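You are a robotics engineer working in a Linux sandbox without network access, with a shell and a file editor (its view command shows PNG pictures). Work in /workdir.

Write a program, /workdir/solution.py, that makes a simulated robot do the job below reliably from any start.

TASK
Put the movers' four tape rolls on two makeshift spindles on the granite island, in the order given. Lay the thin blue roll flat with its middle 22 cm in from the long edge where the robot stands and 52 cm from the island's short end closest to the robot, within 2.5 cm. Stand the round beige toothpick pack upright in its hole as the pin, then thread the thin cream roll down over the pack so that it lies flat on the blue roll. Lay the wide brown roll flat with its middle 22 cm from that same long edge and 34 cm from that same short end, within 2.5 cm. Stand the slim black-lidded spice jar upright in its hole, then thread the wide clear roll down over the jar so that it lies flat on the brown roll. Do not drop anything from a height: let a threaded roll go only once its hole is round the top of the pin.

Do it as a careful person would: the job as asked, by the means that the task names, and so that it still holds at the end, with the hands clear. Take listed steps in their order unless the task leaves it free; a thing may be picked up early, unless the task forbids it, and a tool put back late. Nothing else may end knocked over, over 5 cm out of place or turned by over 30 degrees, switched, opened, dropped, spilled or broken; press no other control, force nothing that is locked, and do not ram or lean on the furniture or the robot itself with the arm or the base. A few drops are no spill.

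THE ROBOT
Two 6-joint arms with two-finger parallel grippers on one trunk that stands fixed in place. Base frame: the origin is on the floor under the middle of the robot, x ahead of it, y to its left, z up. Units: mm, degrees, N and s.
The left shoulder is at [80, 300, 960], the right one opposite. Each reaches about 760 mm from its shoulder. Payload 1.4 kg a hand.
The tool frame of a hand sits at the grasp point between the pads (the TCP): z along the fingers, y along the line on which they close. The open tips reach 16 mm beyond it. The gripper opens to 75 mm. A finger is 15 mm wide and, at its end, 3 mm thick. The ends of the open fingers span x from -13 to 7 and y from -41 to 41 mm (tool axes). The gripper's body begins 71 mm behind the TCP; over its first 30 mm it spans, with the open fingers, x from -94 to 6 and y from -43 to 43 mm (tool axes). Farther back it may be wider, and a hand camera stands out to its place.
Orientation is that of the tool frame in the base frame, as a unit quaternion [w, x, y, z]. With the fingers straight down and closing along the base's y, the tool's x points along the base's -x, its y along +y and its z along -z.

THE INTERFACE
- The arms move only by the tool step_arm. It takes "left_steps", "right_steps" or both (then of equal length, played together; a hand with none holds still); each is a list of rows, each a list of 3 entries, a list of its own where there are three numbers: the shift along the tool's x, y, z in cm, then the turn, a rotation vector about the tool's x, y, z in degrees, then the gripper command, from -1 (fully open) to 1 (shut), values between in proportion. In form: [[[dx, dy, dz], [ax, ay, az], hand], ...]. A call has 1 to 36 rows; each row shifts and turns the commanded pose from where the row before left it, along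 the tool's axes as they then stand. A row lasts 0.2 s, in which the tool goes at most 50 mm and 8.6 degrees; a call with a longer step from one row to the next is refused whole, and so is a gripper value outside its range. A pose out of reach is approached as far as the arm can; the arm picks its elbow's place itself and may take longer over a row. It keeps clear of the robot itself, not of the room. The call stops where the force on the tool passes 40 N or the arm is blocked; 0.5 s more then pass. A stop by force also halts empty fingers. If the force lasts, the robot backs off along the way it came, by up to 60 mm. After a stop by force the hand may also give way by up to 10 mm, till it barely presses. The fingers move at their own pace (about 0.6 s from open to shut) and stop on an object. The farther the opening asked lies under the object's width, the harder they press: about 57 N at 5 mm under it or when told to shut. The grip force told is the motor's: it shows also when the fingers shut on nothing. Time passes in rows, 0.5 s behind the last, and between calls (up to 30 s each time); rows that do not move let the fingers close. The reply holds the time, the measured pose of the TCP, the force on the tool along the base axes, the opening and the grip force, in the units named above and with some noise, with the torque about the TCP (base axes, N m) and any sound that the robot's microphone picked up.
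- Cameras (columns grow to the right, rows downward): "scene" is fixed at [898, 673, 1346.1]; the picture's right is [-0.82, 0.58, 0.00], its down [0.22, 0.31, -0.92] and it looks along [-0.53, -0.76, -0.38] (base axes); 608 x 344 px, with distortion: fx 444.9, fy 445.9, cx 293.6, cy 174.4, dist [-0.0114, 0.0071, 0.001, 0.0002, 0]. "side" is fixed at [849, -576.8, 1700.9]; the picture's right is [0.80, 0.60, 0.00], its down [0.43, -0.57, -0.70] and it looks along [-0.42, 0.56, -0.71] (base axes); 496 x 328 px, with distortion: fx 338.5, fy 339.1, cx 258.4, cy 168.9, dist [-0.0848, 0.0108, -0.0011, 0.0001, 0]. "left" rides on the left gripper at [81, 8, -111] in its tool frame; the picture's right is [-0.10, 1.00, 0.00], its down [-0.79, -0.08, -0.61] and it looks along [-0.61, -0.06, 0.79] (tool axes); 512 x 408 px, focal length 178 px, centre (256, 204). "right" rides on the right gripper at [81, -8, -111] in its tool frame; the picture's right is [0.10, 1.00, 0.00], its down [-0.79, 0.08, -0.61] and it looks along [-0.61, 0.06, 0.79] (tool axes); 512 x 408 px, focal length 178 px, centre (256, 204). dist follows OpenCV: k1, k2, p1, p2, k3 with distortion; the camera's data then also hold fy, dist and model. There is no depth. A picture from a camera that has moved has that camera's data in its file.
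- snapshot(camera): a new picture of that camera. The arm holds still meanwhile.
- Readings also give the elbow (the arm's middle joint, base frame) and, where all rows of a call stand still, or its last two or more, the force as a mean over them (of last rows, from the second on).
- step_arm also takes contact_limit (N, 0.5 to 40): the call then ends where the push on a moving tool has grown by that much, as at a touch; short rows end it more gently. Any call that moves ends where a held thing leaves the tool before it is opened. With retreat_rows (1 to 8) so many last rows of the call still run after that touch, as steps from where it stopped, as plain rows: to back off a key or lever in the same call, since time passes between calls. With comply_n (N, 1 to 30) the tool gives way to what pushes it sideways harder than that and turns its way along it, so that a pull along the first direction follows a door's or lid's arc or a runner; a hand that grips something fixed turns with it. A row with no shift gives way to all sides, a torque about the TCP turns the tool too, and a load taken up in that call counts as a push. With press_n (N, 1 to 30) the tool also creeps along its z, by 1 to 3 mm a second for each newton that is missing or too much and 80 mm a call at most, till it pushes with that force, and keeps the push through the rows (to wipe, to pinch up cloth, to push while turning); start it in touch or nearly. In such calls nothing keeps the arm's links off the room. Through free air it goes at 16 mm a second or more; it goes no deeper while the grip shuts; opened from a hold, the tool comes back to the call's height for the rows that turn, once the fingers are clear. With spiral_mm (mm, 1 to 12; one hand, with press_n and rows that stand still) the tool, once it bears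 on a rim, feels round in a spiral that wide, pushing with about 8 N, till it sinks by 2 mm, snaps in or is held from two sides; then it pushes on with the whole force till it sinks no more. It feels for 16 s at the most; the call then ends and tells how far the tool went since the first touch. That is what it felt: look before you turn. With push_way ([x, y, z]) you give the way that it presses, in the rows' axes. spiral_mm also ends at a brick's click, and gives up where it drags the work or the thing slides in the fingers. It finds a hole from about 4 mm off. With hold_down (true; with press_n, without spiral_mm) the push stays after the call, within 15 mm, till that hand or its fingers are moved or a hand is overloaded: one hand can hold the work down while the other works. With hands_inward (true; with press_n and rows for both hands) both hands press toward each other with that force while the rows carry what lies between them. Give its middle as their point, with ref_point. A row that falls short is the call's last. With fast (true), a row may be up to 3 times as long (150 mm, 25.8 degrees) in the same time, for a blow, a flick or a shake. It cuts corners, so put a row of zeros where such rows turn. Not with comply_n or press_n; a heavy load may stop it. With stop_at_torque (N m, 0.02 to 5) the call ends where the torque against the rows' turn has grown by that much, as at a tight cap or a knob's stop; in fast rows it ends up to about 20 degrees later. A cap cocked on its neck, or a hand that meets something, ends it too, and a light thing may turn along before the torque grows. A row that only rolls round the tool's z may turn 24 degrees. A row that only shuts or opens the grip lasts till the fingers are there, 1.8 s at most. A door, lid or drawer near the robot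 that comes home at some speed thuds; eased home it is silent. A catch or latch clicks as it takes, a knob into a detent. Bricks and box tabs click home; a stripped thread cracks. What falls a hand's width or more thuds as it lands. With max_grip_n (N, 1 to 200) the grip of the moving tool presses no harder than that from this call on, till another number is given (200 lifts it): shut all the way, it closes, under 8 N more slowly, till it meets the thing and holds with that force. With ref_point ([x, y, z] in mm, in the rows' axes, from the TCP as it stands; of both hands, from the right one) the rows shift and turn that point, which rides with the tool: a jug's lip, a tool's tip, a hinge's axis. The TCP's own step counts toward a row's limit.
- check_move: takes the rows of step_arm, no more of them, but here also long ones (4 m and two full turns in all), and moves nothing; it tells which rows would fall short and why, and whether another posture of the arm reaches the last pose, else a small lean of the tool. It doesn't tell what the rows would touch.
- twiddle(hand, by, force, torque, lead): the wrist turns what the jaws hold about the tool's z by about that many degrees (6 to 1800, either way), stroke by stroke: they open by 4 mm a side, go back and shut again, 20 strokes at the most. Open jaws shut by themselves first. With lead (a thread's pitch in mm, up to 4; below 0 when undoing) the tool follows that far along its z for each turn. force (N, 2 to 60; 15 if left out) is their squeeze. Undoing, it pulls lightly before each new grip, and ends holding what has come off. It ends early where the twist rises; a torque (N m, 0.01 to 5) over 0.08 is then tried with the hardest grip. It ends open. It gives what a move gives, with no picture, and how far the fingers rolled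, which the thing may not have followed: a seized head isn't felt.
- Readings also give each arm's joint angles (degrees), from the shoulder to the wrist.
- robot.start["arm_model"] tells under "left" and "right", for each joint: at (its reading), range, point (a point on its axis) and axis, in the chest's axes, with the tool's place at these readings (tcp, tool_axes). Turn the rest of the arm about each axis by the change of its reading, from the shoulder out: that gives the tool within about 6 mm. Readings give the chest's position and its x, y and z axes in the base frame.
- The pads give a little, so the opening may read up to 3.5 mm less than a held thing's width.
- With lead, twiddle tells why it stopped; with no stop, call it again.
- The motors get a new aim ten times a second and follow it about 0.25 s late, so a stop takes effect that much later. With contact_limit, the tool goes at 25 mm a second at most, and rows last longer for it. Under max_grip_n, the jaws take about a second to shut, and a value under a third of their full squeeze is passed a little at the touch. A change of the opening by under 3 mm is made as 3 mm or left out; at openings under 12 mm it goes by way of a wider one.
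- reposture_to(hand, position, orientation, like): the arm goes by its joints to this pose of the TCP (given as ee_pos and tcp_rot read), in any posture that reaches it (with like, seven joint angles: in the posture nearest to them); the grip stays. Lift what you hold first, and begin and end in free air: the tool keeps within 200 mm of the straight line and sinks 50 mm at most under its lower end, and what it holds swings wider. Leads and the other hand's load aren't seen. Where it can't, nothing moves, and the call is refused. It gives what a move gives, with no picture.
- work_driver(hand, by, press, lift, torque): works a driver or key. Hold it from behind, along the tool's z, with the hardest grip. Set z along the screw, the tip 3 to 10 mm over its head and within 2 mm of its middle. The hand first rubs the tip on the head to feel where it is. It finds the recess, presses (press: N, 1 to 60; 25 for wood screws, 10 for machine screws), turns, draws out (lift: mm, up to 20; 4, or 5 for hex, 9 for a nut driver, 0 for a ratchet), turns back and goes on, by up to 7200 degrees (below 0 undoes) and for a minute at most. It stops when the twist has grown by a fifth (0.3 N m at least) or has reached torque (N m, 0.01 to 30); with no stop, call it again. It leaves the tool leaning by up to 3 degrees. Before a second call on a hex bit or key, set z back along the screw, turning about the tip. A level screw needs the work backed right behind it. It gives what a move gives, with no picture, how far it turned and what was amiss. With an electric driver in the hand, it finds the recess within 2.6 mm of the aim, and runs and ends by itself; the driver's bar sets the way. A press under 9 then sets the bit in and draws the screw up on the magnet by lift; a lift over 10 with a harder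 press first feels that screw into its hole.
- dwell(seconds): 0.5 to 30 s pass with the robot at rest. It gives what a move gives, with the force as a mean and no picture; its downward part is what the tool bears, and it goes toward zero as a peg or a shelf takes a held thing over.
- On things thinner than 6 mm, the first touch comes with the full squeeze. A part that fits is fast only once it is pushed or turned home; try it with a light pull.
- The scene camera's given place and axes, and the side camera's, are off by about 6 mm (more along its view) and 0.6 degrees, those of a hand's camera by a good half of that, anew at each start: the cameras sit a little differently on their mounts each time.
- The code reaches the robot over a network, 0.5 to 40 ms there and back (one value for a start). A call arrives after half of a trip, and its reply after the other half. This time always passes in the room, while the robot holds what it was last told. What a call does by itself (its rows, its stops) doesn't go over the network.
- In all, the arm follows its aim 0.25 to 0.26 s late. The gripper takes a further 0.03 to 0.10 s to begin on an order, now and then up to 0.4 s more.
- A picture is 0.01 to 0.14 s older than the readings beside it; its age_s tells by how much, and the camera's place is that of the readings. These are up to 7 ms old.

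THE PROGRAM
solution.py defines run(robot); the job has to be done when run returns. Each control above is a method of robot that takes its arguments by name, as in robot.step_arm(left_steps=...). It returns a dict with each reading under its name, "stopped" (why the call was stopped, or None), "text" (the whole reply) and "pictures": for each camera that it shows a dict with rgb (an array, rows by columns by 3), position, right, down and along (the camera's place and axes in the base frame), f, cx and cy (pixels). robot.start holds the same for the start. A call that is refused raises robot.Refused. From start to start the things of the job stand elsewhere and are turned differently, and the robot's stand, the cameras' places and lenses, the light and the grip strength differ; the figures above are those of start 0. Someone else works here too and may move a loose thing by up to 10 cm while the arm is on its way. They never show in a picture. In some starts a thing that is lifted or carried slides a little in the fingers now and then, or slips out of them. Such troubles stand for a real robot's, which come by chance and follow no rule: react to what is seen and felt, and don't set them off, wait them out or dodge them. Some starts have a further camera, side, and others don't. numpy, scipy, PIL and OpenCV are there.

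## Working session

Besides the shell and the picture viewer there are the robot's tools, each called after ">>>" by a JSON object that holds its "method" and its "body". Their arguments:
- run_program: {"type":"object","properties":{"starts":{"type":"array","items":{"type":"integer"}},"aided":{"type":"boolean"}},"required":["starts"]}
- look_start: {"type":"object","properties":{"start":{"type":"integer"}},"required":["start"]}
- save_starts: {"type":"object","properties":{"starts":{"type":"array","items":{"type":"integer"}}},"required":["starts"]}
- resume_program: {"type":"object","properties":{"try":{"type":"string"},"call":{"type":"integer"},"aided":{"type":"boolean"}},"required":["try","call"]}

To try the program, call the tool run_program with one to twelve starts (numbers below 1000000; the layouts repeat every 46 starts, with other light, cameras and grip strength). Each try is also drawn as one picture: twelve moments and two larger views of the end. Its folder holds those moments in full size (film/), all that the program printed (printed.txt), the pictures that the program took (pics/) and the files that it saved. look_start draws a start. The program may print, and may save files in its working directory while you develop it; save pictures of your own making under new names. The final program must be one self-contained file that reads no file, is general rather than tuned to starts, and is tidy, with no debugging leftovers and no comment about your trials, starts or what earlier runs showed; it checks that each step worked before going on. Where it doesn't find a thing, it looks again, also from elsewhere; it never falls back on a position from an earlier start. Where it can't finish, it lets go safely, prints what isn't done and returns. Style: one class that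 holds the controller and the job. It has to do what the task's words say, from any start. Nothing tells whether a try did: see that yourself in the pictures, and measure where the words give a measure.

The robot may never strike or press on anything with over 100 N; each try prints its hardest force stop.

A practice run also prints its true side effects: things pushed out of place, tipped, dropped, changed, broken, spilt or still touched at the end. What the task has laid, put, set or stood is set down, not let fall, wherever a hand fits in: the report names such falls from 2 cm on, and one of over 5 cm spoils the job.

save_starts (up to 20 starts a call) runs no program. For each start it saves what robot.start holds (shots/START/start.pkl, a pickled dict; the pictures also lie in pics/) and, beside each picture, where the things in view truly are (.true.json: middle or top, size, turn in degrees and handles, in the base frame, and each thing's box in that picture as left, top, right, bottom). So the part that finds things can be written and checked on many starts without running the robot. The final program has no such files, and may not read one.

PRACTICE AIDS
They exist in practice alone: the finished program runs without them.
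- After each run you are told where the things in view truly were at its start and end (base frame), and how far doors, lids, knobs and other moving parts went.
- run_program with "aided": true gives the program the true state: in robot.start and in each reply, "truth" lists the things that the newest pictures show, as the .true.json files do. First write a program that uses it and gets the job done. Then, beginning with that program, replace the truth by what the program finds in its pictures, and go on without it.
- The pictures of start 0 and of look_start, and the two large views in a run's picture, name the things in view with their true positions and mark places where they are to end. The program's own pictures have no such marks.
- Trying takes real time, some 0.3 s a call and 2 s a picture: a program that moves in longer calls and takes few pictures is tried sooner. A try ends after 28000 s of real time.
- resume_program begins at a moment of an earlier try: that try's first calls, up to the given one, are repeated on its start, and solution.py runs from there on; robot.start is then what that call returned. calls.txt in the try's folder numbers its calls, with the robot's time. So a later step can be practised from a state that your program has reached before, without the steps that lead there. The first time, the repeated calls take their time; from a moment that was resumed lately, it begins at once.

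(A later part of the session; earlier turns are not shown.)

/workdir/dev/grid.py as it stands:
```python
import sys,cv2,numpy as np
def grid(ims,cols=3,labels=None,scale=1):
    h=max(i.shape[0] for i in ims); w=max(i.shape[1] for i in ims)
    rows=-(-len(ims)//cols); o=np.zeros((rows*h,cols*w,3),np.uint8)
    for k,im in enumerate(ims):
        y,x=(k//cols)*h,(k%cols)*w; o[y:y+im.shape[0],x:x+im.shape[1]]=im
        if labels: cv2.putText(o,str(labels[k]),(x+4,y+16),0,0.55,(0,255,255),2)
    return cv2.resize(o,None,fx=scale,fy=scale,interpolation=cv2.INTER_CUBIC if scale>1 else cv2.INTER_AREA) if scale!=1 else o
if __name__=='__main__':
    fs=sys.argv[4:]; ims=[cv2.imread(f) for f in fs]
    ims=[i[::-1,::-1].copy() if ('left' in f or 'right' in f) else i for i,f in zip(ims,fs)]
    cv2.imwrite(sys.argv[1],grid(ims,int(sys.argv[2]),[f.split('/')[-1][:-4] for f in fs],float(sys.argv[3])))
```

>>> {"method": "run_program", "body": {"starts": [323,324,326,327,328,330,332,333,335,336,338,340]}}

```text
start 323: the program ran to its end; ended at 308 s after 323 calls; force stops 0; side effects: none; picture: runs/045_start323/film.png
truly, at the start (base frame, mm): masking tape roll middle [450.0, -153.0, 926.0], turned 84.0 degrees; near corner of the island top [490.0, -50.0, 914.0], turned -90.0 degrees; toothpick pack middle [650.0, -140.0, 947.0], turned -90.0 degrees; masking tape roll middle [497.0, -336.0, 926.0], turned -103.0 degrees; packing tape roll middle [449.0, 118.0, 938.0], turned 111.0 degrees; paprika jar middle [652.0, 149.0, 964.0], turned -172.0 degrees; packing tape roll middle [570.0, 290.0, 938.0], turned -90.0 degrees; cutlery top drawer middle [549.0, 40.0, 769.0], slid to 0.0 (shut 0.0, open 430.0); drinking glass middle [670.0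, -550.0, 969.0], turned -90.0 degrees
truly, at the end (base frame, mm): masking tape roll middle [551.0, -143.0, 926.0], turned 86.0 degrees; near corner of the island top [490.0, -50.0, 914.0], turned -90.0 degrees; toothpick pack middle [555.0, -144.0, 947.0], turned -88.0 degrees; masking tape roll middle [554.0, -139.0, 950.0], turned -73.0 degrees; packing tape roll middle [552.0, 36.0, 938.0], turned 111.0 degrees; paprika jar middle [550.0, 36.0, 964.0], turned 174.0 degrees; packing tape roll middle [551.0, 31.0, 986.0], turned -119.0 degrees; drinking glass middle [670.0, -550.0, 969.0], turned -90.0 degrees; drinking glass middle [680.0, -650.0, 969.0], turned -90.0 degrees
truly, parts that move: cutlery top drawer slides from 0 (shut) to 430 (open) mm: 0 at the start, 0 to 0 on the way, 0 at the end; cutlery second drawer slides from 0 (shut) to 430 (open) mm: 0 at the start, 0 to 0 on the way, 0 at the end; wipes tub lid turns from 0 (shut) to 110 (open) degrees: -0 at the start, -0 to -0 on the way, -0 at the end
Setback: the cream is not where it was
Both spindles are done.
VERDICT

start 324: the program ran to its end; ended at 289 s after 301 calls; force stops 0; side effects: none; picture: runs/045_start324/film.png
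truly, at the start (base frame, mm): masking tape roll middle [487.0, -117.0, 926.0], turned -93.0 degrees; near corner of the island top [490.0, 50.0, 914.0], turned -90.0 degrees; toothpick pack middle [698.0, -110.0, 947.0], turned -90.0 degrees; masking tape roll middle [561.0, -250.0, 926.0], turned -73.0 degrees; packing tape roll middle [415.0, 234.0, 938.0], turned 49.0 degrees; paprika jar middle [695.0, 130.0, 964.0], turned 94.0 degrees; packing tape roll middle [588.0, 301.0, 938.0], turned -176.0 degrees; cutlery top drawer middle [549.0, 140.0, 769.0], slid to 0.0 (shut 0.0, open 430.0); toddler drawer middle [547.0, -560.0, 768.0], slid to 0.0 (shut 0.0, open 430.0); drinking glass middle [670.0, -450.0, 969.0], turned -90.0 degrees
truly, at the end (base frame, mm): masking tape roll middle [553.0, -43.0, 926.0], turned -85.0 degrees; near corner of the island top [490.0, 50.0, 914.0], turned -90.0 degrees; toothpick pack middle [557.0, -44.0, 947.0], turned -81.0 degrees; masking tape roll middle [555.0, -41.0, 950.0], turned -51.0 degrees; packing tape roll middle [553.0, 137.0, 938.0], turned 28.0 degrees; paprika jar middle [550.0, 138.0, 964.0], turned 110.0 degrees; packing tape roll middle [550.0, 135.0, 986.0], turned 151.0 degrees; drinking glass middle [670.0, -450.0, 969.0], turned -90.0 degrees; drinking glass middle [680.0, -550.0, 969.0], turned -90.0 degrees; toddler drawer middle [547.0, -560.0, 768.0], slid to 0.0 (shut 0.0, open 430.0)
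truly, parts that move: cutlery top drawer slides from 0 (shut) to 430 (open) mm: 0 at the start, 0 to 0 on the way, 0 at the end; toddler drawer slides from 0 (shut) to 430 (open) mm: 0 at the start, 0 to 0 on the way, 0 at the end; cutlery second drawer slides from 0 (shut) to 430 (open) mm: 0 at the start, 0 to 0 on the way, 0 at the end; wipes tub lid turns from 0 (shut) to 110 (open) degrees: -0 at the start, -0 to -0 on the way, -0 at the end
Setback: the cream is not in sight
Both spindles are done.
VERDICT

start 326: the program ran to its end; ended at 138 s after 120 calls; force stops 0; side effects: toothpicks tipped; picture: runs/045_start326/film.png
truly, at the start (base frame, mm): masking tape roll middle [567.0, -89.0, 926.0], turned 99.0 degrees; near corner of the island top [540.0, 100.0, 914.0], turned -90.0 degrees; toothpick pack middle [700.0, -117.0, 947.0], turned -90.0 degrees; masking tape roll middle [620.0, -227.0, 926.0], turned -90.0 degrees; packing tape roll middle [482.0, 207.0, 938.0], turned 91.0 degrees; paprika jar middle [714.0, 109.0, 964.0], turned -24.0 degrees; packing tape roll middle [626.0, 341.0, 938.0], turned 80.0 degrees; cutlery top drawer middle [599.0, 190.0, 769.0], slid to 0.0 (shut 0.0, open 430.0); toddler drawer middle [597.0, -510.0, 768.0], slid to 0.0 (shut 0.0, open 430.0); drinking glass middle [720.0, -400.0, 969.0], turned -90.0 degrees
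truly, at the end (base frame, mm): masking tape roll middle [605.0, 8.0, 926.0], turned 106.0 degrees; near corner of the island top [540.0, 100.0, 914.0], turned -90.0 degrees; toothpick pack middle [618.0, -117.0, 944.0], turned 53.0 degrees; masking tape roll middle [620.0, -227.0, 926.0], turned -90.0 degrees; packing tape roll middle [482.0, 207.0, 938.0], turned 91.0 degrees; paprika jar middle [714.0, 109.0, 964.0], turned -24.0 degrees; packing tape roll middle [626.0, 341.0, 938.0], turned 80.0 degrees; drinking glass middle [720.0, -400.0, 969.0], turned -90.0 degrees; toddler drawer middle [597.0, -510.0, 768.0], slid to 0.0 (shut 0.0, open 430.0); drinking glass middle [730.0, -500.0, 969.0], turned -90.0 degrees
truly, parts that move: cutlery top drawer slides from 0 (shut) to 430 (open) mm: 0 at the start, 0 to 0 on the way, 0 at the end; toddler drawer slides from 0 (shut) to 430 (open) mm: 0 at the start, 0 to 0 on the way, 0 at the end; cutlery second drawer slides from 0 (shut) to 430 (open) mm: 0 at the start, 0 to 0 on the way, 0 at the end; wipes tub lid turns from 0 (shut) to 110 (open) degrees: -0 at the start, -0 to -0 on the way, -0 at the end
Setback: the pack is not in sight
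Stopped: not found: pack
Not done: stand the toothpick pack in the blue roll; thread the cream roll over the pack; lay the brown roll in its place; stand the spice jar in the brown roll; thread the clear roll over the jar
VERDICT

start 327: the program ran to its end; ended at 296 s after 305 calls; force stops 0; side effects: none; picture: runs/045_start327/film.png
truly, at the start (base frame, mm): masking tape roll middle [394.0, -169.0, 926.0], turned -6.0 degrees; near corner of the island top [490.0, 50.0, 914.0], turned -90.0 degrees; toothpick pack middle [650.0, -139.0, 947.0], turned -90.0 degrees; masking tape roll middle [570.0, -249.0, 926.0], turned -90.0 degrees; packing tape roll middle [457.0, 105.0, 938.0], turned -12.0 degrees; paprika jar middle [687.0, 125.0, 964.0], turned 23.0 degrees; packing tape roll middle [604.0, 306.0, 938.0], turned -34.0 degrees; cutlery top drawer middle [549.0, 140.0, 769.0], slid to 0.0 (shut 0.0, open 430.0); toddler drawer middle [547.0, -560.0, 768.0], slid to 0.0 (shut 0.0, open 430.0); drinking glass middle [670.0, -450.0, 969.0], turned -90.0 degrees
truly, at the end (base frame, mm): masking tape roll middle [553.0, -40.0, 926.0], turned 5.0 degrees; near corner of the island top [490.0, 50.0, 914.0], turned -90.0 degrees; toothpick pack middle [557.0, -43.0, 947.0], turned -75.0 degrees; masking tape roll middle [555.0, -41.0, 950.0], turned -57.0 degrees; packing tape roll middle [554.0, 138.0, 938.0], turned -2.0 degrees; paprika jar middle [553.0, 138.0, 964.0], turned 41.0 degrees; packing tape roll middle [553.0, 134.0, 986.0], turned -64.0 degrees; drinking glass middle [670.0, -450.0, 969.0], turned -90.0 degrees; drinking glass middle [680.0, -550.0, 969.0], turned -90.0 degrees; toddler drawer middle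 [547.0, -560.0, 768.0], slid to 0.0 (shut 0.0, open 430.0)
truly, parts that move: cutlery top drawer slides from 0 (shut) to 430 (open) mm: 0 at the start, 0 to 0 on the way, 0 at the end; toddler drawer slides from 0 (shut) to 430 (open) mm: 0 at the start, 0 to 0 on the way, 0 at the end; cutlery second drawer slides from 0 (shut) to 430 (open) mm: 0 at the start, 0 to 0 on the way, 0 at the end; wipes tub lid turns from 0 (shut) to 110 (open) degrees: -0 at the start, -0 to -0 on the way, -0 at the end
Setback: the pack is not where it was
Both spindles are done.
VERDICT

start 328: the program ran to its end; ended at 298 s after 307 calls; force stops 0; side effects: none; picture: runs/045_start328/film.png
truly, at the start (base frame, mm): masking tape roll middle [455.0, -253.0, 926.0], turned 48.0 degrees; near corner of the island top [540.0, 0.0, 914.0], turned -90.0 degrees; toothpick pack middle [700.0, -217.0, 947.0], turned -90.0 degrees; masking tape roll middle [620.0, -327.0, 926.0], turned -90.0 degrees; packing tape roll middle [473.0, 95.0, 938.0], turned -73.0 degrees; paprika jar middle [726.0, 96.0, 964.0], turned 65.0 degrees; packing tape roll middle [632.0, 286.0, 938.0], turned 136.0 degrees; cutlery top drawer middle [599.0, 90.0, 769.0], slid to 0.0 (shut 0.0, open 430.0); toddler drawer middle [597.0, -610.0, 768.0], slid to 0.0 (shut 0.0, open 430.0)
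truly, at the end (base frame, mm): masking tape roll middle [603.0, -94.0, 926.0], turned 64.0 degrees; near corner of the island top [540.0, 0.0, 914.0], turned -90.0 degrees; toothpick pack middle [605.0, -96.0, 947.0], turned -78.0 degrees; masking tape roll middle [604.0, -91.0, 950.0], turned -65.0 degrees; packing tape roll middle [605.0, 86.0, 938.0], turned -62.0 degrees; paprika jar middle [607.0, 86.0, 964.0], turned 80.0 degrees; packing tape roll middle [607.0, 83.0, 986.0], turned 114.0 degrees; drinking glass middle [720.0, -500.0, 969.0], turned -90.0 degrees
truly, parts that move: cutlery top drawer slides from 0 (shut) to 430 (open) mm: 0 at the start, 0 to 0 on the way, 0 at the end; toddler drawer slides from 0 (shut) to 430 (open) mm: 0 at the start, 0 to 0 on the way, 0 at the end; cutlery second drawer slides from 0 (shut) to 430 (open) mm: 0 at the start, 0 to 0 on the way, 0 at the end; wipes tub lid turns from 0 (shut) to 110 (open) degrees: -0 at the start, -0 to -0 on the way, -0 at the end
Setback: the brown is not where it was
Both spindles are done.
VERDICT

start 330: the program ran to its end; ended at 284 s after 298 calls; force stops 0; side effects: none; picture: runs/045_start330/film.png
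truly, at the start (base frame, mm): masking tape roll middle [430.0, -129.0, 926.0], turned -10.0 degrees; near corner of the island top [490.0, 50.0, 914.0], turned -90.0 degrees; toothpick pack middle [650.0, -81.0, 947.0], turned -90.0 degrees; masking tape roll middle [591.0, -245.0, 926.0], turned -3.0 degrees; packing tape roll middle [456.0, 210.0, 938.0], turned 118.0 degrees; paprika jar middle [703.0, 364.0, 964.0], turned 41.0 degrees; packing tape roll middle [570.0, 349.0, 938.0], turned -90.0 degrees; cutlery top drawer middle [549.0, 140.0, 769.0], slid to 0.0 (shut 0.0, open 430.0); toddler drawer middle [547.0, -560.0, 768.0], slid to 0.0 (shut 0.0, open 430.0); drinking glass middle [670.0, -450.0, 969.0], turned -90.0 degrees
truly, at the end (base frame, mm): masking tape roll middle [551.0, -42.0, 926.0], turned -5.0 degrees; near corner of the island top [490.0, 50.0, 914.0], turned -90.0 degrees; toothpick pack middle [555.0, -44.0, 947.0], turned -84.0 degrees; masking tape roll middle [554.0, -43.0, 950.0], turned 21.0 degrees; packing tape roll middle [551.0, 136.0, 938.0], turned 116.0 degrees; paprika jar middle [552.0, 136.0, 964.0], turned 56.0 degrees; packing tape roll middle [551.0, 132.0, 986.0], turned -116.0 degrees; drinking glass middle [670.0, -450.0, 969.0], turned -90.0 degrees; drinking glass middle [680.0, -550.0, 969.0], turned -90.0 degrees; toddler drawer middle [547.0, -560.0, 768.0], slid to 0.0 (shut 0.0, open 430.0)
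truly, parts that move: cutlery top drawer slides from 0 (shut) to 430 (open) mm: 0 at the start, 0 to 0 on the way, 0 at the end; toddler drawer slides from 0 (shut) to 430 (open) mm: 0 at the start, 0 to 0 on the way, 0 at the end; cutlery second drawer slides from 0 (shut) to 430 (open) mm: 0 at the start, 0 to 0 on the way, 0 at the end; wipes tub lid turns from 0 (shut) to 110 (open) degrees: -0 at the start, -0 to -0 on the way, -0 at the end
Both spindles are done.
VERDICT

start 332: the program ran to its end; ended at 309 s after 321 calls; force stops 0; side effects: none; picture: runs/045_start332/film.png
truly, at the start (base frame, mm): masking tape roll middle [492.0, -97.0, 926.0], turned 5.0 degrees; near corner of the island top [540.0, 50.0, 914.0], turned -90.0 degrees; toothpick pack middle [700.0, -152.0, 947.0], turned -90.0 degrees; masking tape roll middle [620.0, -262.0, 926.0], turned -90.0 degrees; packing tape roll middle [481.0, 273.0, 938.0], turned 92.0 degrees; paprika jar middle [695.0, 136.0, 964.0], turned 159.0 degrees; packing tape roll middle [632.0, 314.0, 938.0], turned -172.0 degrees; cutlery top drawer middle [599.0, 140.0, 769.0], slid to 0.0 (shut 0.0, open 430.0); toddler drawer middle [597.0, -560.0, 768.0], slid to 0.0 (shut 0.0, open 430.0); drinking glass middle [720.0, -450.0, 969.0], turned -90.0 degrees
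truly, at the end (base frame, mm): masking tape roll middle [603.0, -37.0, 926.0], turned 4.0 degrees; near corner of the island top [540.0, 50.0, 914.0], turned -90.0 degrees; toothpick pack middle [607.0, -39.0, 947.0], turned -78.0 degrees; masking tape roll middle [606.0, -35.0, 950.0], turned -67.0 degrees; packing tape roll middle [589.0, 142.0, 938.0], turned 68.0 degrees; paprika jar middle [588.0, 142.0, 964.0], turned 178.0 degrees; packing tape roll middle [591.0, 138.0, 986.0], turned 167.0 degrees; drinking glass middle [720.0, -450.0, 969.0], turned -90.0 degrees; drinking glass middle [730.0, -550.0, 969.0], turned -90.0 degrees; toddler drawer middle [597.0, -560.0, 768.0], slid to 0.0 (shut 0.0, open 430.0)
truly, parts that move: cutlery top drawer slides from 0 (shut) to 430 (open) mm: 0 at the start, 0 to 0 on the way, 0 at the end; toddler drawer slides from 0 (shut) to 430 (open) mm: 0 at the start, 0 to 0 on the way, 0 at the end; wipes tub lid turns from 0 (shut) to 110 (open) degrees: -0 at the start, -0 to -0 on the way, -0 at the end
Setback: the brown is not where it was
Both spindles are done.
VERDICT

start 333: the program ran to its end; ended at 287 s after 290 calls; force stops 0; side effects: none; picture: runs/045_start333/film.png
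truly, at the start (base frame, mm): masking tape roll middle [410.0, -102.0, 926.0], turned 46.0 degrees; near corner of the island top [490.0, 50.0, 914.0], turned -90.0 degrees; toothpick pack middle [696.0, -110.0, 947.0], turned -90.0 degrees; masking tape roll middle [616.0, -220.0, 926.0], turned -90.0 degrees; packing tape roll middle [392.0, 190.0, 938.0], turned 58.0 degrees; paprika jar middle [673.0, 178.0, 964.0], turned 27.0 degrees; packing tape roll middle [587.0, 304.0, 938.0], turned 120.0 degrees; cutlery top drawer middle [549.0, 140.0, 769.0], slid to 0.0 (shut 0.0, open 430.0); toddler drawer middle [547.0, -560.0, 768.0], slid to 0.0 (shut 0.0, open 430.0); drinking glass middle [670.0, -450.0, 969.0], turned -90.0 degrees
truly, at the end (base frame, mm): masking tape roll middle [552.0, -43.0, 926.0], turned 49.0 degrees; near corner of the island top [490.0, 50.0, 914.0], turned -90.0 degrees; toothpick pack middle [556.0, -45.0, 947.0], turned -69.0 degrees; masking tape roll middle [554.0, -42.0, 950.0], turned -70.0 degrees; packing tape roll middle [553.0, 137.0, 938.0], turned 63.0 degrees; paprika jar middle [552.0, 137.0, 964.0], turned 19.0 degrees; packing tape roll middle [552.0, 134.0, 986.0], turned 102.0 degrees; drinking glass middle [670.0, -450.0, 969.0], turned -90.0 degrees; drinking glass middle [680.0, -550.0, 969.0], turned -90.0 degrees; toddler drawer middle [547.0, -560.0, 768.0], slid to 0.0 (shut 0.0, open 430.0)
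truly, parts that move: cutlery top drawer slides from 0 (shut) to 430 (open) mm: 0 at the start, 0 to 0 on the way, 0 at the end; toddler drawer slides from 0 (shut) to 430 (open) mm: 0 at the start, 0 to 0 on the way, 0 at the end; cutlery second drawer slides from 0 (shut) to 430 (open) mm: 0 at the start, 0 to 0 on the way, 0 at the end; wipes tub lid turns from 0 (shut) to 110 (open) degrees: -0 at the start, -0 to -0 on the way, -0 at the end
Both spindles are done.
VERDICT

start 335: the program ran to its end; ended at 298 s after 305 calls; force stops 0; side effects: none; picture: runs/045_start335/film.png
truly, at the start (base frame, mm): masking tape roll middle [373.0, -118.0, 926.0], turned 91.0 degrees; near corner of the island top [490.0, 0.0, 914.0], turned -90.0 degrees; toothpick pack middle [650.0, -131.0, 947.0], turned -90.0 degrees; masking tape roll middle [584.0, -235.0, 926.0], turned 87.0 degrees; packing tape roll middle [373.0, 188.0, 938.0], turned 6.0 degrees; paprika jar middle [653.0, 168.0, 964.0], turned -75.0 degrees; packing tape roll middle [570.0, 299.0, 938.0], turned -90.0 degrees; cutlery top drawer middle [549.0, 90.0, 769.0], slid to 0.0 (shut 0.0, open 430.0); toddler drawer middle [547.0, -610.0, 768.0], slid to 0.0 (shut 0.0, open 430.0); drinking glass middle [670.0, -500.0, 969.0], turned -90.0 degrees
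truly, at the end (base frame, mm): masking tape roll middle [553.0, -91.0, 926.0], turned 90.0 degrees; near corner of the island top [490.0, 0.0, 914.0], turned -90.0 degrees; toothpick pack middle [553.0, -90.0, 947.0], turned -83.0 degrees; masking tape roll middle [550.0, -90.0, 950.0], turned 105.0 degrees; packing tape roll middle [553.0, 89.0, 938.0], turned 7.0 degrees; paprika jar middle [552.0, 89.0, 964.0], turned -86.0 degrees; packing tape roll middle [552.0, 86.0, 986.0], turned -115.0 degrees; drinking glass middle [670.0, -500.0, 969.0], turned -90.0 degrees; drinking glass middle [680.0, -600.0, 969.0], turned -90.0 degrees; toddler drawer middle [547.0, -610.0, 768.0], slid to 0.0 (shut 0.0, open 430.0)
truly, parts that move: cutlery top drawer slides from 0 (shut) to 430 (open) mm: 0 at the start, 0 to 0 on the way, 0 at the end; toddler drawer slides from 0 (shut) to 430 (open) mm: 0 at the start, 0 to 0 on the way, 0 at the end; cutlery second drawer slides from 0 (shut) to 430 (open) mm: 0 at the start, 0 to 0 on the way, 0 at the end; wipes tub lid turns from 0 (shut) to 110 (open) degrees: -0 at the start, -0 to -0 on the way, -0 at the end
Both spindles are done.
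VERDICT

start 336: the program ran to its end; ended at 359 s after 365 calls; force stops 0; side effects: none; picture: runs/045_start336/film.png
truly, at the start (base frame, mm): masking tape roll middle [467.0, -214.0, 926.0], turned 172.0 degrees; near corner of the island top [540.0, -100.0, 914.0], turned -90.0 degrees; toothpick pack middle [700.0, -202.0, 947.0], turned -90.0 degrees; masking tape roll middle [624.0, -354.0, 926.0], turned 65.0 degrees; packing tape roll middle [453.0, 89.0, 938.0], turned 164.0 degrees; paprika jar middle [781.0, 175.0, 964.0], turned 58.0 degrees; packing tape roll middle [620.0, 228.0, 938.0], turned -90.0 degrees; cutlery top drawer middle [599.0, -10.0, 769.0], slid to 0.0 (shut 0.0, open 430.0)
truly, at the end (base frame, mm): masking tape roll middle [600.0, -190.0, 926.0], turned 158.0 degrees; near corner of the island top [540.0, -100.0, 914.0], turned -90.0 degrees; toothpick pack middle [602.0, -191.0, 947.0], turned -107.0 degrees; masking tape roll middle [598.0, -187.0, 950.0], turned 85.0 degrees; packing tape roll middle [602.0, -13.0, 938.0], turned 159.0 degrees; paprika jar middle [607.0, -14.0, 964.0], turned 38.0 degrees; packing tape roll middle [607.0, -17.0, 986.0], turned -149.0 degrees
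truly, parts that move: cutlery top drawer slides from 0 (shut) to 430 (open) mm: 0 at the start, 0 to 0 on the way, 0 at the end; toddler drawer slides from 0 (shut) to 430 (open) mm: 0 at the start, 0 to 0 on the way, 0 at the end; cutlery second drawer slides from 0 (shut) to 430 (open) mm: 0 at the start, 0 to 0 on the way, 0 at the end
PICK clear left cost 50 
Both spindles are done.
VERDICT

start 338: the program ran to its end; ended at 394 s after 418 calls; force stops 0; side effects: none; picture: runs/045_start338/film.png
truly, at the start (base frame, mm): masking tape roll middle [493.0, -284.0, 926.0], turned 5.0 degrees; near corner of the island top [490.0, -150.0, 914.0], turned -90.0 degrees; toothpick pack middle [650.0, -281.0, 947.0], turned -90.0 degrees; masking tape roll middle [593.0, -446.0, 926.0], turned 19.0 degrees; packing tape roll middle [503.0, -8.0, 938.0], turned 38.0 degrees; paprika jar middle [758.0, 85.0, 964.0], turned -11.0 degrees; packing tape roll middle [570.0, 149.0, 938.0], turned -90.0 degrees
truly, at the end (base frame, mm): masking tape roll middle [551.0, -245.0, 926.0], turned 17.0 degrees; near corner of the island top [490.0, -150.0, 914.0], turned -90.0 degrees; toothpick pack middle [550.0, -250.0, 947.0], turned -85.0 degrees; masking tape roll middle [549.0, -244.0, 950.0], turned 48.0 degrees; packing tape roll middle [549.0, -68.0, 938.0], turned 26.0 degrees; paprika jar middle [553.0, -72.0, 964.0], turned -30.0 degrees; packing tape roll middle [553.0, -76.0, 986.0], turned -123.0 degrees; drinking glass middle [670.0, -650.0, 969.0], turned -90.0 degrees
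truly, parts that move: cutlery top drawer slides from 0 (shut) to 430 (open) mm: 0 at the start, 0 to 0 on the way, 0 at the end; cutlery second drawer slides from 0 (shut) to 430 (open) mm: 0 at the start, 0 to 0 on the way, 0 at the end; wipes tub lid turns from 0 (shut) to 110 (open) degrees: -0 at the start, -0 to -0 on the way, -0 at the end; toddler drawer slides from 0 (shut) to 430 (open) mm: 0 at the start, 0 to 0 on the way, 0 at the end
Setback: the cream does not go down
PICK clear left cost 51 
Both spindles are done.
VERDICT

start 340: the program ran to its end; ended at 272 s after 284 calls; force stops 0; side effects: none; picture: runs/045_start340/film.png
truly, at the start (base frame, mm): masking tape roll middle [519.0, -146.0, 926.0], turned -85.0 degrees; near corner of the island top [540.0, -50.0, 914.0], turned -90.0 degrees; toothpick pack middle [735.0, -210.0, 947.0], turned -90.0 degrees; masking tape roll middle [655.0, -320.0, 926.0], turned -90.0 degrees; packing tape roll middle [484.0, 174.0, 938.0], turned -104.0 degrees; paprika jar middle [714.0, 41.0, 964.0], turned 92.0 degrees; packing tape roll middle [643.0, 248.0, 938.0], turned -150.0 degrees; cutlery top drawer middle [599.0, 40.0, 769.0], slid to 0.0 (shut 0.0, open 430.0)
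truly, at the end (base frame, mm): masking tape roll middle [602.0, -143.0, 926.0], turned -87.0 degrees; near corner of the island top [540.0, -50.0, 914.0], turned -90.0 degrees; toothpick pack middle [604.0, -147.0, 947.0], turned -82.0 degrees; masking tape roll middle [604.0, -143.0, 950.0], turned -84.0 degrees; packing tape roll middle [602.0, 39.0, 938.0], turned -114.0 degrees; paprika jar middle [605.0, 36.0, 964.0], turned 108.0 degrees; packing tape roll middle [603.0, 33.0, 986.0], turned 180.0 degrees; drinking glass middle [720.0, -550.0, 969.0], turned -90.0 degrees
truly, parts that move: cutlery top drawer slides from 0 (shut) to 430 (open) mm: 0 at the start, 0 to 0 on the way, 0 at the end; cutlery second drawer slides from 0 (shut) to 430 (open) mm: 0 at the start, 0 to 0 on the way, 0 at the end; wipes tub lid turns from 0 (shut) to 110 (open) degrees: -0 at the start, -0 to -0 on the way, -0 at the end; toddler drawer slides from 0 (shut) to 430 (open) mm: 0 at the start, 0 to 0 on the way, 0 at the end
Both spindles are done.
VERDICT
```

```bash
cd /workdir; cut -c1-240 runs/045_start326/notes.txt | sed -n 1,60p; awk '$1>=40 && $1<=100' runs/045_start326/moves.txt | cut -c1-170 | head -50
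```

```text
  #0 look scene begin:1057 H[ 0.7 -1.4 -0.7  0.  -0.1  0. ] | blue?:0.57/0.60 brown?:0.72/0.56 clear?:0.74/0.68 jar?:0.56/0.69 cream?:0.79/0.68 pack?:0.64/0.51
  #1 look side begin:1057 H[-1.5  1.4  0.1  0.  -0.2  0. ] | cream:0.75/0.62 blue:0.67/0.63 brown:0.82/0.58 clear:0.83/0.62 pack:0.41/0.45 jar:0.50/0.66 long edge:0.68/0.33 short end:0.85/0.80
  #2 look left begin:1065 H[-3.8  5.3  6.   0.9 -1.4 -2.2] | brown:0.76/0.56 clear:0.84/0.56 blue:0.58/0.57 cream:0.61/0.48 pack:0.19/0.30! jar- jar?- pack?:0.24/0.36 long edge:0.92/0.94 short end:0.79/0.82
  #3 look right begin:1065 H[-1.8  0.2  0.8  0.2 -0.3 -1.1] | blue:0.63/0.66 cream:0.66/0.63 brown:0.84/0.56 clear:0.72/0.52 jar:0.30/0.72 pack- pack?:0.07/0.46 long edge:0.79/0.92 short end:0.76/0.81
PICK blue right cost 13 tilt 50 off [-20.2  37.6  21.6] at [569.7 -86.3 914. ] to [604.7  11.  914. ] wall aside False t=11.7 call 8
  #4 look right pick:1130 H[-0.8  0.8  0.1  1.  -0.3 -1.4] | blue:0.78/0.70 cream:0.85/0.66 brown:0.73/0.61 clear:0.73/0.56 pack:0.43/0.55 jar:0.37/0.73
  steer 1 miss[1.1 0.6 0.3] ang 0.7 lag[4.9 0.7 1. ] F[-5.2, -1.6, -0.8] w46.0
  #5 look right pick:1136 H[-1.1  2.1 -0.1  0.8 -0.3 -1.5] | blue:0.83/0.70 cream:0.63/0.72 brown:0.53/0.47 clear:0.75/0.64 pack:0.70/0.62 jar:0.33/0.63
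  steer 4 miss[-0.2 -0.6  0.2] ang 0.3 lag[-0.4 -1.5 -6.2] F[0.8, 0.7, 2.1] w46.0
  #6 look right close_in:1110 H[-0.8  2.  -0.3  0.9 -0.3 -1.5] | blue:0.84/0.56 cream:0.28/0.60 brown:0.53/0.74 clear:0.61/0.43 pack:0.58/0.52 jar-
  CLOSE past 12.0 plan 21.6 50.0 true 21.4 50.2
  jaws 0 14.4 50.8
  steer 4 miss[1.2 0.7 0.4] ang 1.1 lag[ 2.9 -0.3 15.3] F[-0.1, 0.2, -3.0] w14.4
  #7 look right carry:1173 H[-1.2  2.1 -1.1  1.  -0.3 -1.6] | blue:0.81/0.60 cream:0.55/0.68 brown:0.56/0.46 clear:0.72/0.53 jar:0.42/0.67 pack-
  #8 look right <genexpr>:1198<<genexpr>:1199 H[ 0.1  1.2 -2.   1.4 -0.4 -1.3] | blue:0.80/0.65 brown:0.61/0.67 clear:0.76/0.59 pack:0.72/0.64 jar:0.23/0.67 cream-
  steer 2 miss[-0.6  0.3  0.1] ang 0.8 lag[ 1.3  3.  -2.3] F[0.9, 0.6, 1.1] w14.4
  #9 look right lower:1204<put:1220 H[-0.1  0.9 -1.8  1.3 -0.1 -1.2] | blue:0.83/0.56 brown:0.63/0.56 clear:0.78/0.57 pack:0.75/0.59 jar:0.25/0.79 cream-
  steer 3 miss[-0.1  0.6 -0.1] ang 1.2 lag[ 1.9  1.7 -2. ] F[-0.3, -0.1, 0.3] w14.4
  #10 look right lower:1212<put:1220 H[ 0.1  1.7 -2.1  1.4 -0.2 -1.1] | blue:0.83/0.74 brown:0.59/0.79 clear:0.71/0.61 pack:0.73/0.59 jar:0.33/0.73 cream-
  RELEASE blue [-0.3  2.1 -0.3] tilt 0.9
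  jaws 28 28.8 0.1
  steer 8 miss[0.7 0.7 4.1] ang 0.9 lag[-0.8 -0.4 -4.9] F[-1.9, -2.1, -0.8] w28.8
  #11 look right release:1239<release:1360 H[-0.7  1.8 -1.8  1.3 -0.1 -1.5] | blue:0.81/0.68 brown:0.75/0.63 clear:0.75/0.59 pack:0.67/0.53 jar:0.49/0.76 cream-
  LIES blue [2.5 1.8 0. ] True
PICK pack right cost 14 tilt 60 off [ 0.  0. 53.] at [ 701.4 -114.7  914.3] to [606.  11. 914.] body aside False t=54.5 call 52
  #12 look right pick:1130 H[-3.   3.7 -0.6  0.8 -0.2 -1.3] | blue:0.81/0.67 cream:0.69/0.64 pack:0.65/0.56 jar:0.56/0.71 clear:0.69/0.65 brown-
  steer 7 miss[-0.2 -0.3 -0.2] ang 0.9 lag[ 0.1 -0.4  9.8] F[-1.8, -0.5, -2.3] w75.2
  #13 look right pick:1136 H[-1.6  2.6 -1.   0.7 -0.4 -1.3] | cream:0.67/0.65 blue:0.69/0.73 pack-0.05/0.10! jar:0.54/0.75 brown- clear- pack?:0.30/0.24
Setback: the pack is not in sight
  steer 6 miss[ 0.1  0.  -0.6] ang 1.0 lag[ 0.4  0.1 -6.5] F[0.7, 0.6, 2.3] w75.2
  resync
  #14 look scene survey:1078 H[ 5.1 -6.1 -3.7  0.  -0.1 -0.2] | cream:0.83/0.68 brown:0.74/0.54 clear:0.76/0.69 blue:0.49/0.55 pack-0.01/0.15! jar:0.58/0.70 pack?:0.28/0.33 long edge:0.87/0.84 short end:0.64/0.67
  #15 look side survey:1078 H[ 2.2 -2.7 -0.7 -0.1 -0.  -0. ] | cream:0.76/0.65 blue:0.62/0.54 brown:0.83/0.55 clear:0.84/0.60 pack-0.05/0.10! jar:0.49/0.66 pack?:0.22/0.21 long edge:0.93/0.63 short end:0.85/0.82
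  #16 look left survey:1078 H[-4.7  5.9  5.3  0.9 -1.6 -2.3] | brown:0.76/0.58 clear:0.84/0.57 blue:0.59/0.55 cream:0.47/0.40 pack:0.01/0.08! jar- pack?:0.23/0.22 long edge:0.92/0.94 short end:0.78/0.83
  #17 look right survey:1078 H[-2.   0.8 -0.6  0.1 -0.3 -1.2] | cream:0.70/0.66 blue:0.60/0.62 brown:0.83/0.58 clear:0.73/0.57 jar:0.31/0.70 pack- pack?:0.24/0.32 long edge:0.80/0.93 short end:0.76/0.80
  #18 look left survey:1078 H[-5.4  4.7  4.3  1.  -0.2 -2.2] | brown:0.68/0.63 clear:0.86/0.64 blue:0.62/0.55 cream:0.64/0.50 jar:0.51/0.65 pack:0.06/0.10! pack?:0.24/0.30 long edge:0.69/0.90 short end:0.77/0.86
  #19 look right survey:1078 H[-0.4  0.3  1.5  0.7 -0.7 -1.4] | cream:0.76/0.69 blue:0.64/0.60 brown:0.82/0.62 clear:0.85/0.70 pack:0.02/0.10! jar:0.34/0.78 pack?:0.26/0.25 long edge:0.54/0.92 short end:0.62/0.76
  #20 look left survey:1078 H[-4.2  6.   4.9  1.  -1.3 -2.5] | clear:0.87/0.62 brown:0.66/0.60 jar:0.51/0.64 blue:0.35/0.54 pack- cream- pack?- long edge- short end:0.90/0.90
  #21 look right survey:1078 H[-1.3  0.2 -0.2 -0.2 -0.5 -1.1] | cream:0.71/0.66 pack-0.01/0.05! blue:0.42/0.64 jar:0.32/0.61 brown- clear- pack?:0.20/0.29 long edge- short end-
  #22 look scene survey:1078 H[ 6.4 -7.2 -4.6  0.1 -0.1 -0.2] | cream:0.81/0.69 blue:0.65/0.62 brown:0.75/0.52 clear:0.76/0.69 jar:0.58/0.71 pack?:0.29/0.33 long edge:0.88/0.83 short end:0.63/0.68
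  #23 look side survey:1078 H[ 3.  -3.7 -0.4 -0.1 -0.1 -0.1] | cream:0.75/0.64 blue:0.62/0.54 brown:0.82/0.60 clear:0.84/0.63 jar:0.49/0.65 pack?:0.27/0.25 long edge:0.93/0.64 short end:0.85/0.81
  #24 look left survey:1078 H[-5.2  7.2  5.1  0.8 -1.5 -2.4] | brown:0.75/0.56 clear:0.84/0.53 blue:0.57/0.56 cream:0.43/0.43 jar:0.25/0.59 pack?:0.23/0.22 long edge:0.94/0.93 short end:0.76/0.81
  #25 look right survey:1078 H[-1.9 -1.1 -0.1  0.2 -0.3 -1. ] | cream:0.63/0.64 blue:0.60/0.59 brown:0.82/0.60 clear:0.72/0.55 jar:0.32/0.66 pack?:0.18/0.28 long edge:0.75/0.91 short end:0.74/0.82
  #26 look left survey:1078 H[-5.9  5.2  4.3  1.  -0.2 -2.2] | brown:0.67/0.61 clear:0.88/0.63 blue:0.62/0.54 cream:0.63/0.54 jar:0.53/0.64 pack?:0.27/0.20 long edge:0.68/0.91 short end:0.75/0.85
  #27 look right survey:1078 H[ 0.1 -0.5  2.   0.6 -0.6 -1.4] | cream:0.68/0.71 blue:0.65/0.58 brown:0.82/0.63 clear:0.85/0.63 jar:0.35/0.77 pack?:0.30/0.16 long edge:0.55/0.93 short end:0.62/0.73
  #28 look left survey:1078 H[-4.7  6.3  5.2  0.9 -1.4 -2.5] | clear:0.88/0.62 brown:0.66/0.58 jar:0.51/0.64 blue:0.33/0.55 cream- pack?:0.16/0.12 long edge- short end:0.91/0.89
  #29 look right survey:1078 H[-0.9 -0.2  0.1 -0.2 -0.4 -1.1] | cream:0.77/0.68 blue:0.42/0.63 jar:0.35/0.65 brown- clear- pack?:0.22/0.25 long edge- short end-
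Stopped: not found: pack
  steer 1 miss[0.3 1.  0.7] ang 0.3 lag[-0.7 -0.3  0.1] F[-2.7, 4.5, -4.5] w75.2
  resync
Not done: stand the toothpick pack in the blue roll; thread the cream roll over the pack; lay the brown roll in its place; stand the spice jar in the brown roll; thread the clear roll over the jar
END {'blue': [607.0, 11.0, 914.0], 'brown': [483.0, 211.0, 914.0], 'clear': [627.0, 346.0, 914.0], 'jar': [716.0, 113.0, 914.0], 'cream': [622.0, -225.0, 914.0], 'pack': [702.0, -115.0, 914.0]} [381.6 530.3] calls 119
VERDICT
41 44.0 right aim [584.2  45.4 935.3] at [583.1  44.6 938.3] [33.6, 48.3, 0.0, 57.9, 23.4, 92.1, 4.3] [1.0, 1.1, 0.9] 28.8
42 45.1 right aim [584.2  45.4 955.3] at [584.   45.2 954.6] [33.6, 48.2, 0.0, 54.5, 26.6, 92.1, 4.3] [-4.6, -2.9, -1.8] 28.8
43 46.7 right aim [583.3  44.8 977.9] at [584.   44.2 981.3] [33.6, 48.2, 0.0, 48.7, 31.9, 92.1, 4.3] [-13.0, -8.9, -4.4] 28.8
44 47.6 right aim [582.4  45.2 976.8] at [583.5  45.1 981.9] [33.6, 48.2, 0.0, 48.7, 31.9, 92.1, 4.3] [0.9, 0.1, 1.2] 28.8
45 48.5 right aim [582.   44.7 974.9] at [582.7  44.  975. ] [33.6, 48.2, 0.0, 49.8, 31.4, 92.1, 4.3] [-5.8, -4.5, -1.3] 28.8
46 49.5 right aim [582.4  45.3 975.8] at [582.5  44.4 975.3] [33.6, 48.2, 0.0, 49.8, 31.4, 92.1, 4.3] [-2.0, -1.0, -0.3] 28.8
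47 50.4 right aim [583.   45.5 977. ] at [582.5  44.4 975.3] [33.6, 48.2, 0.0, 49.8, 31.4, 92.1, 4.3] [-3.2, -2.8, -1.5] 28.8
48 51.4 right aim [583.6  45.7 978.7] at [583.7  45.4 982.4] [33.7, 48.2, 0.0, 48.5, 32.0, 92.1, 4.3] [-5.8, -4.2, -2.5] 28.8
49 52.3 right aim [583.   44.9 977.5] at [583.8  45.3 982.4] [33.6, 48.2, 0.0, 48.5, 32.0, 92.1, 4.3] [-1.9, -2.1, -0.8] 28.8
50 53.7 right aim [ 544.5   23.4 1014.4] at [ 545.8   23.6 1009.5] [33.9, 36.0, 0.0, 62.6, 31.0, 92.1, 4.3] [6.5, 4.1, 2.7] 28.8
51 54.5 right aim [ 544.5   23.4 1014.4] at [ 545.8   23.6 1009.4] [33.9, 36.0, 0.0, 62.6, 31.0, 92.1, 4.3] [5.9, 2.2, 1.9] 28.8
53 57.1 right aim [ 596.4 -147.1 1051.1] at [ 596.2 -144.5 1043.3] [15.7, 23.0, 0.0, 80.1, 18.2, 88.8, 1.4] [5.3, 1.8, 2.0] 75.2
54 57.9 right aim [ 596.4 -147.1 1051.1] at [ 596.2 -144.5 1043.3] [15.7, 23.1, 0.0, 80.1, 18.1, 88.7, 1.4] [5.3, 1.8, 1.0] 75.2
56 59.7 right aim [ 649.8 -124.5  994.9] at [ 644.6 -125.7  994.1] [18.8, 35.2, 0.0, 74.5, 9.7, 100.0, 7.1] [-6.3, -2.8, -0.3] 75.2
57 60.9 right aim [ 655.  -123.3  983.6] at [ 651.8 -123.4  986.7] [18.8, 37.0, 0.0, 73.7, 8.2, 100.0, 7.1] [-5.7, -1.9, -0.7] 75.2
58 61.8 right aim [ 653.1 -124.4  981. ] at [ 652.5 -123.4  986.2] [18.8, 37.0, 0.0, 74.2, 7.3, 100.0, 7.1] [1.2, 0.4, 2.6] 75.2
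59 62.8 right aim [ 650.4 -125.4  977.5] at [ 650.4 -124.8  977.7] [18.7, 36.9, 0.0, 75.8, 6.2, 100.0, 7.1] [4.0, 1.0, 0.8] 75.2
60 63.7 right aim [ 649.8 -125.1  980.2] at [ 650.2 -124.3  977.8] [18.8, 36.9, 0.0, 75.8, 6.3, 100.0, 7.1] [2.2, 0.4, 0.2] 75.2
61 64.7 right aim [ 649.4 -125.3  984.2] at [ 649.8 -124.5  977.4] [18.8, 36.9, 0.0, 75.8, 6.5, 100.0, 7.1] [1.0, 0.5, -0.9] 75.2
62 65.6 right aim [ 649.4 -125.3  990.2] at [ 649.5 -124.6  980.8] [18.8, 36.9, 0.0, 74.8, 7.8, 100.0, 7.1] [-2.1, -0.7, -1.3] 75.2
63 66.5 right aim [ 649.7 -125.2  992.5] at [ 649.6 -124.8  982.7] [18.8, 36.9, 0.0, 74.3, 8.4, 100.0, 7.1] [-1.8, -0.5, -2.3] 75.2
64 67.3 right aim [ 649.7 -125.2  992.5] at [ 649.6 -124.7  982.8] [18.8, 36.9, 0.0, 74.3, 8.4, 100.0, 7.1] [-1.4, -0.4, -2.4] 75.2
66 68.9 right aim [ 649.7 -125.2 1015.5] at [ 650.4 -124.7 1004.3] [18.7, 36.7, 0.0, 69.6, 13.4, 100.0, 7.1] [0.9, -0.1, -2.4] 75.2
67 70.3 right aim [ 648.9 -125.2 1038.6] at [ 650.  -124.8 1028.5] [18.7, 36.5, 0.0, 64.4, 18.7, 100.0, 7.1] [-0.6, 0.2, -2.2] 75.2
68 71.6 right aim [ 648.5 -125.1 1061.6] at [ 649.3 -124.6 1059.9] [18.8, 36.5, 0.0, 57.9, 24.3, 100.0, 7.1] [-4.1, -2.3, -3.2] 75.2
69 72.8 right aim [ 648.8 -125.2 1079.1] at [ 648.6 -125.2 1084.8] [18.8, 37.3, 0.0, 51.4, 29.5, 100.0, 7.1] [-10.2, -4.0, -4.7] 75.2
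70 73.7 right aim [ 649.8 -124.7 1072.2] at [ 649.3 -124.8 1081.2] [18.8, 37.3, 0.0, 52.1, 28.7, 100.0, 7.1] [0.9, 1.0, 1.8] 75.2
71 74.7 right aim [ 650.1 -124.6 1067.9] at [ 649.7 -124.7 1074.4] [18.8, 37.3, 0.0, 53.4, 27.8, 100.0, 7.1] [0.7, 0.6, 2.3] 75.2
72 78.7 right aim [ 331.6 -402.6 1088. ] at [ 332.5 -401.3 1084.4] [-26.9, -5.1, 0.0, 86.5, 76.0, 69.8, -36.5] [-1.3, 0.2, -2.2] 75.2
76 80.8 left aim [ 330.  400. 1087.] at [ 329.1  399.5 1087.7] [-26.6, -7.6, 0.0, 88.4, 74.6, 70.3, -37.0] [-0.7, -1.1, -0.7] 75.2
78 81.9 right aim [ 331.6 -402.6 1088. ] at [ 332.3 -402.5 1084.7] [-27.2, -5.1, 0.0, 86.4, 76.1, 69.7, -36.8] [-0.3, 0.9, -2.8] 75.2
80 85.0 left aim [ 424.7  164.1 1116.8] at [ 421.3  165.4 1116.9] [21.8, 10.7, 0.0, 64.1, 71.7, 94.1, 3.3] [-3.7, 2.2, -4.7] 75.2
81 85.8 left aim [ 424.7  164.1 1116.8] at [ 421.3  165.4 1116.9] [21.8, 10.7, 0.0, 64.1, 71.7, 94.1, 3.3] [-3.4, 2.0, -4.2] 75.2
83 88.9 left aim [ 335.4  395.3 1082.7] at [ 337.2  394.3 1084.7] [-23.6, -8.0, 0.0, 89.7, 72.0, 72.7, -36.2] [1.2, -0.7, 1.9] 75.2
84 91.7 right aim [ 421.9 -170.6 1122.6] at [ 421.1 -170.1 1124. ] [20.4, 9.7, 0.0, 64.1, 71.5, 92.8, 5.6] [1.4, -0.6, 0.9] 75.2
85 92.5 right aim [ 421.9 -170.6 1122.6] at [ 421.  -170.1 1123.9] [20.3, 9.7, 0.0, 64.1, 71.6, 92.8, 5.6] [-1.0, -1.9, 0.2] 75.2
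87 95.6 right aim [ 330.4 -400.3 1085.5] at [ 331.8 -399.9 1087.9] [-26.6, -6.4, 0.0, 87.2, 75.3, 70.0, -36.0] [-1.4, 1.2, -0.5] 75.2
88 98.1 left aim [ 365.7  595.1 1087.6] at [ 362.9  593.1 1087.7] [-49.9, 17.7, 0.0, 62.8, 70.1, 65.4, -40.6] [2.3, 1.6, 3.2] 75.2
89 98.8 left aim [ 365.7  595.1 1087.6] at [ 363.   593.1 1087.5] [-49.9, 17.7, 0.0, 62.8, 70.1, 65.4, -40.7] [-1.3, -1.4, -0.2] 75.2
91 101.5 left aim [ 334.2  394.  1082.1] at [ 334.2  395.5 1082.2] [-24.0, -7.4, 0.0, 89.4, 73.2, 72.5, -37.3] [-0.9, 2.1, 0.8] 75.2
92 103.9 right aim [ 360.4 -600.2 1090.5] at [ 360.  -596.7 1089.3] [-51.2, 21.0, 0.0, 57.4, 74.6, 64.0, -39.1] [-2.2, 4.4, -4.4] 75.2
93 104.6 right aim [ 360.4 -600.2 1090.5] at [ 360.  -596.7 1089.3] [-51.2, 21.0, 0.0, 57.4, 74.6, 64.0, -39.1] [-2.7, 4.2, -4.6] 75.2
95 107.3 right aim [ 331.3 -400.2 1087.2] at [ 334.3 -401.7 1088.2] [-26.5, -5.7, 0.0, 86.4, 75.3, 70.3, -36.4] [2.0, -2.2, 2.0] 75.2
98 109.0 left aim [ 334.2  394.  1082.1] at [ 334.   395.3 1081.9] [-24.0, -7.5, 0.0, 89.5, 73.2, 72.5, -37.3] [1.8, 1.9, 1.8] 75.2
100 110.2 right aim [ 331.3 -400.2 1087.2] at [ 334.2 -401.6 1088.2] [-26.5, -5.7, 0.0, 86.5, 75.3, 70.3, -36.4] [0.6, -1.8, 1.5] 75.2
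```

View /workdir/runs/045_start326/film.png

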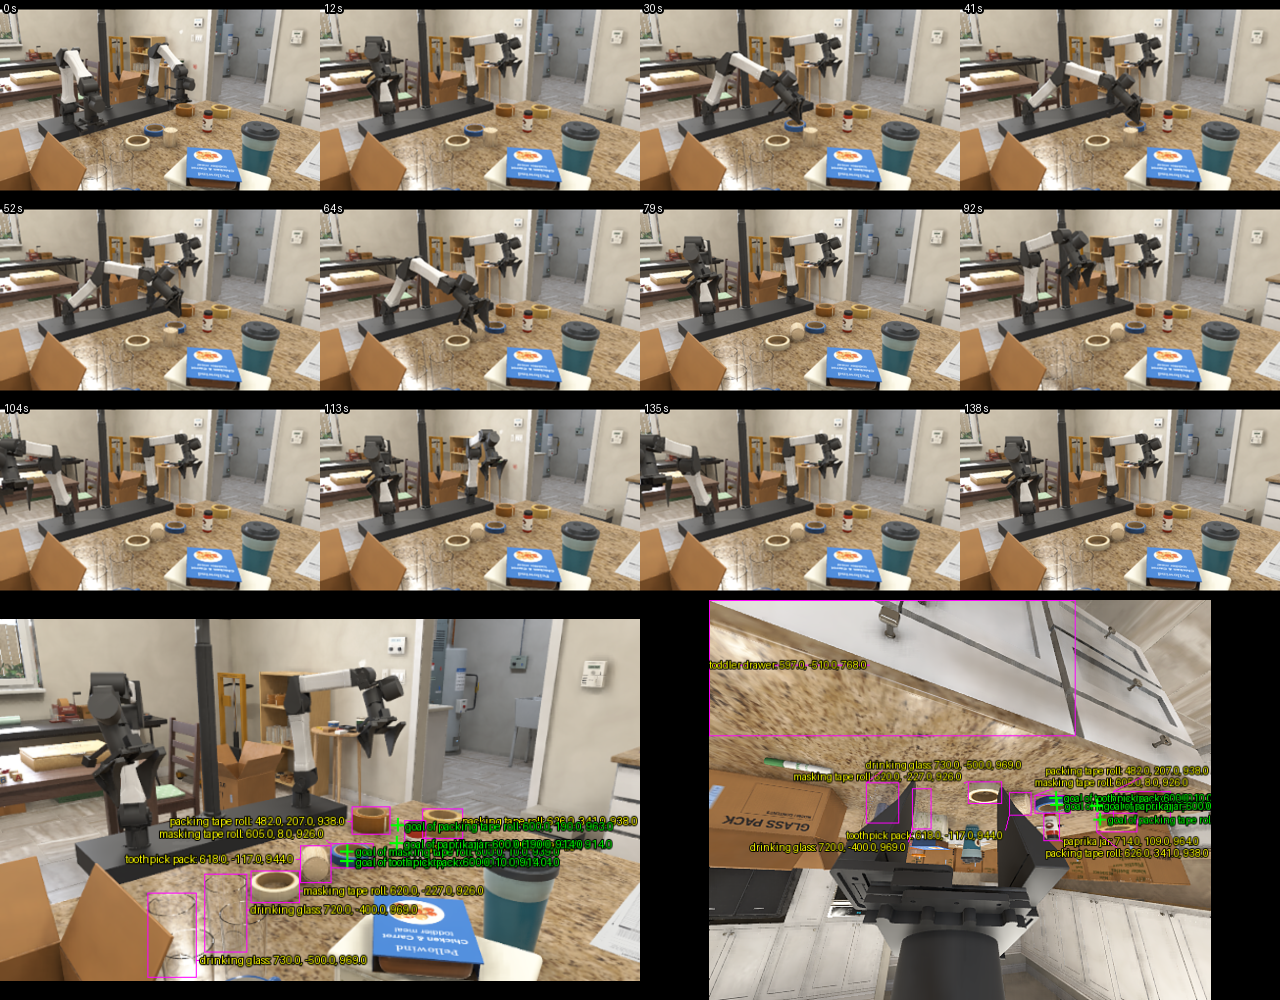

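```bash
cd /workdir/dev; export OMP_NUM_THREADS=1; cat v.py | head -30; python v.py 045_start326 12 13
```

```text
import sys,pickle,numpy as np,cv2
from core import *
from grid import grid
np.set_printoptions(precision=1,suppress=True,linewidth=200)
class J(Job):
    txt=''
    def note(s,n,si,good): s.txt+=f" {n}:"+(f"{si.colours:.2f}/{si.edges:.2f}{'' if good else '!'}" if si else '-')
    def measure(s, v, n):
        s.si = super().measure(v, n); return s.si
    def candidates(s, *a):
        r = super().candidates(*a); s.note(a[1] + '?', r[0] if r else None, True); return r
    def follow(s, v, n):
        g = super().follow(v, n); s.note(n, s.si, g); s.si = None; return g
def restore(run,e):
    j=J.__new__(J); j.__dict__.update(pickle.loads(pickle.dumps(e['before']))); j.now=e['now']; j.txt=''
    p=dict(e['pic']); p['rgb']=cv2.imdecode(p['rgb'],1); return j,p
def load(run): return pickle.load(open(f'/workdir/runs/{run}/log.pkl','rb'))
def show(j,v,p,scale=1.5):
    im=p['rgb'][:,:,::-1].copy(); im=cv2.resize(im,None,fx=scale,fy=scale,interpolation=cv2.INTER_CUBIC)
    for n in THINGS:
        if n in j.found:
            pts=j.outline(n,j.expected(v,n,j.state),j.poses(v,n))[0]
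            for q in (project(v,pts)+.5)*scale: cv2.circle(im,tuple(np.clip(q,-99,9999).astype(int)),1,(0,255,0),-1)
    return im[::-1,::-1].copy() if v.camera in HANDS else im
if __name__=='__main__':
    L=load(sys.argv[1]); ims=[]
    for i in map(int,sys.argv[2:]):
        e=L[i]; j,p=restore(sys.argv[1],e); v=j.develop(e['cam'],p); seen=j.study(v,e['wanted'],e['edges'])
        print(i,e['where'],j.txt.replace(':-','-'),{n:(j.state[j.part[n]]*[1,1,1,100,100,100],j.pose(n)*[1,1,1,100,100,100]) for n in j.held})
        ims.append(cv2.resize(show(j,v,p),(768,612)))
12 pick:1130  blue:0.81/0.67 cream:0.69/0.64 pack:0.65/0.56 jar:0.55/0.71 clear:0.69/0.63 brown- {}
13 pick:1136  cream:0.67/0.63 blue:0.69/0.73 pack-0.05/0.10! jar:0.53/0.74 brown- clear- pack?:0.30/0.25 {}
```

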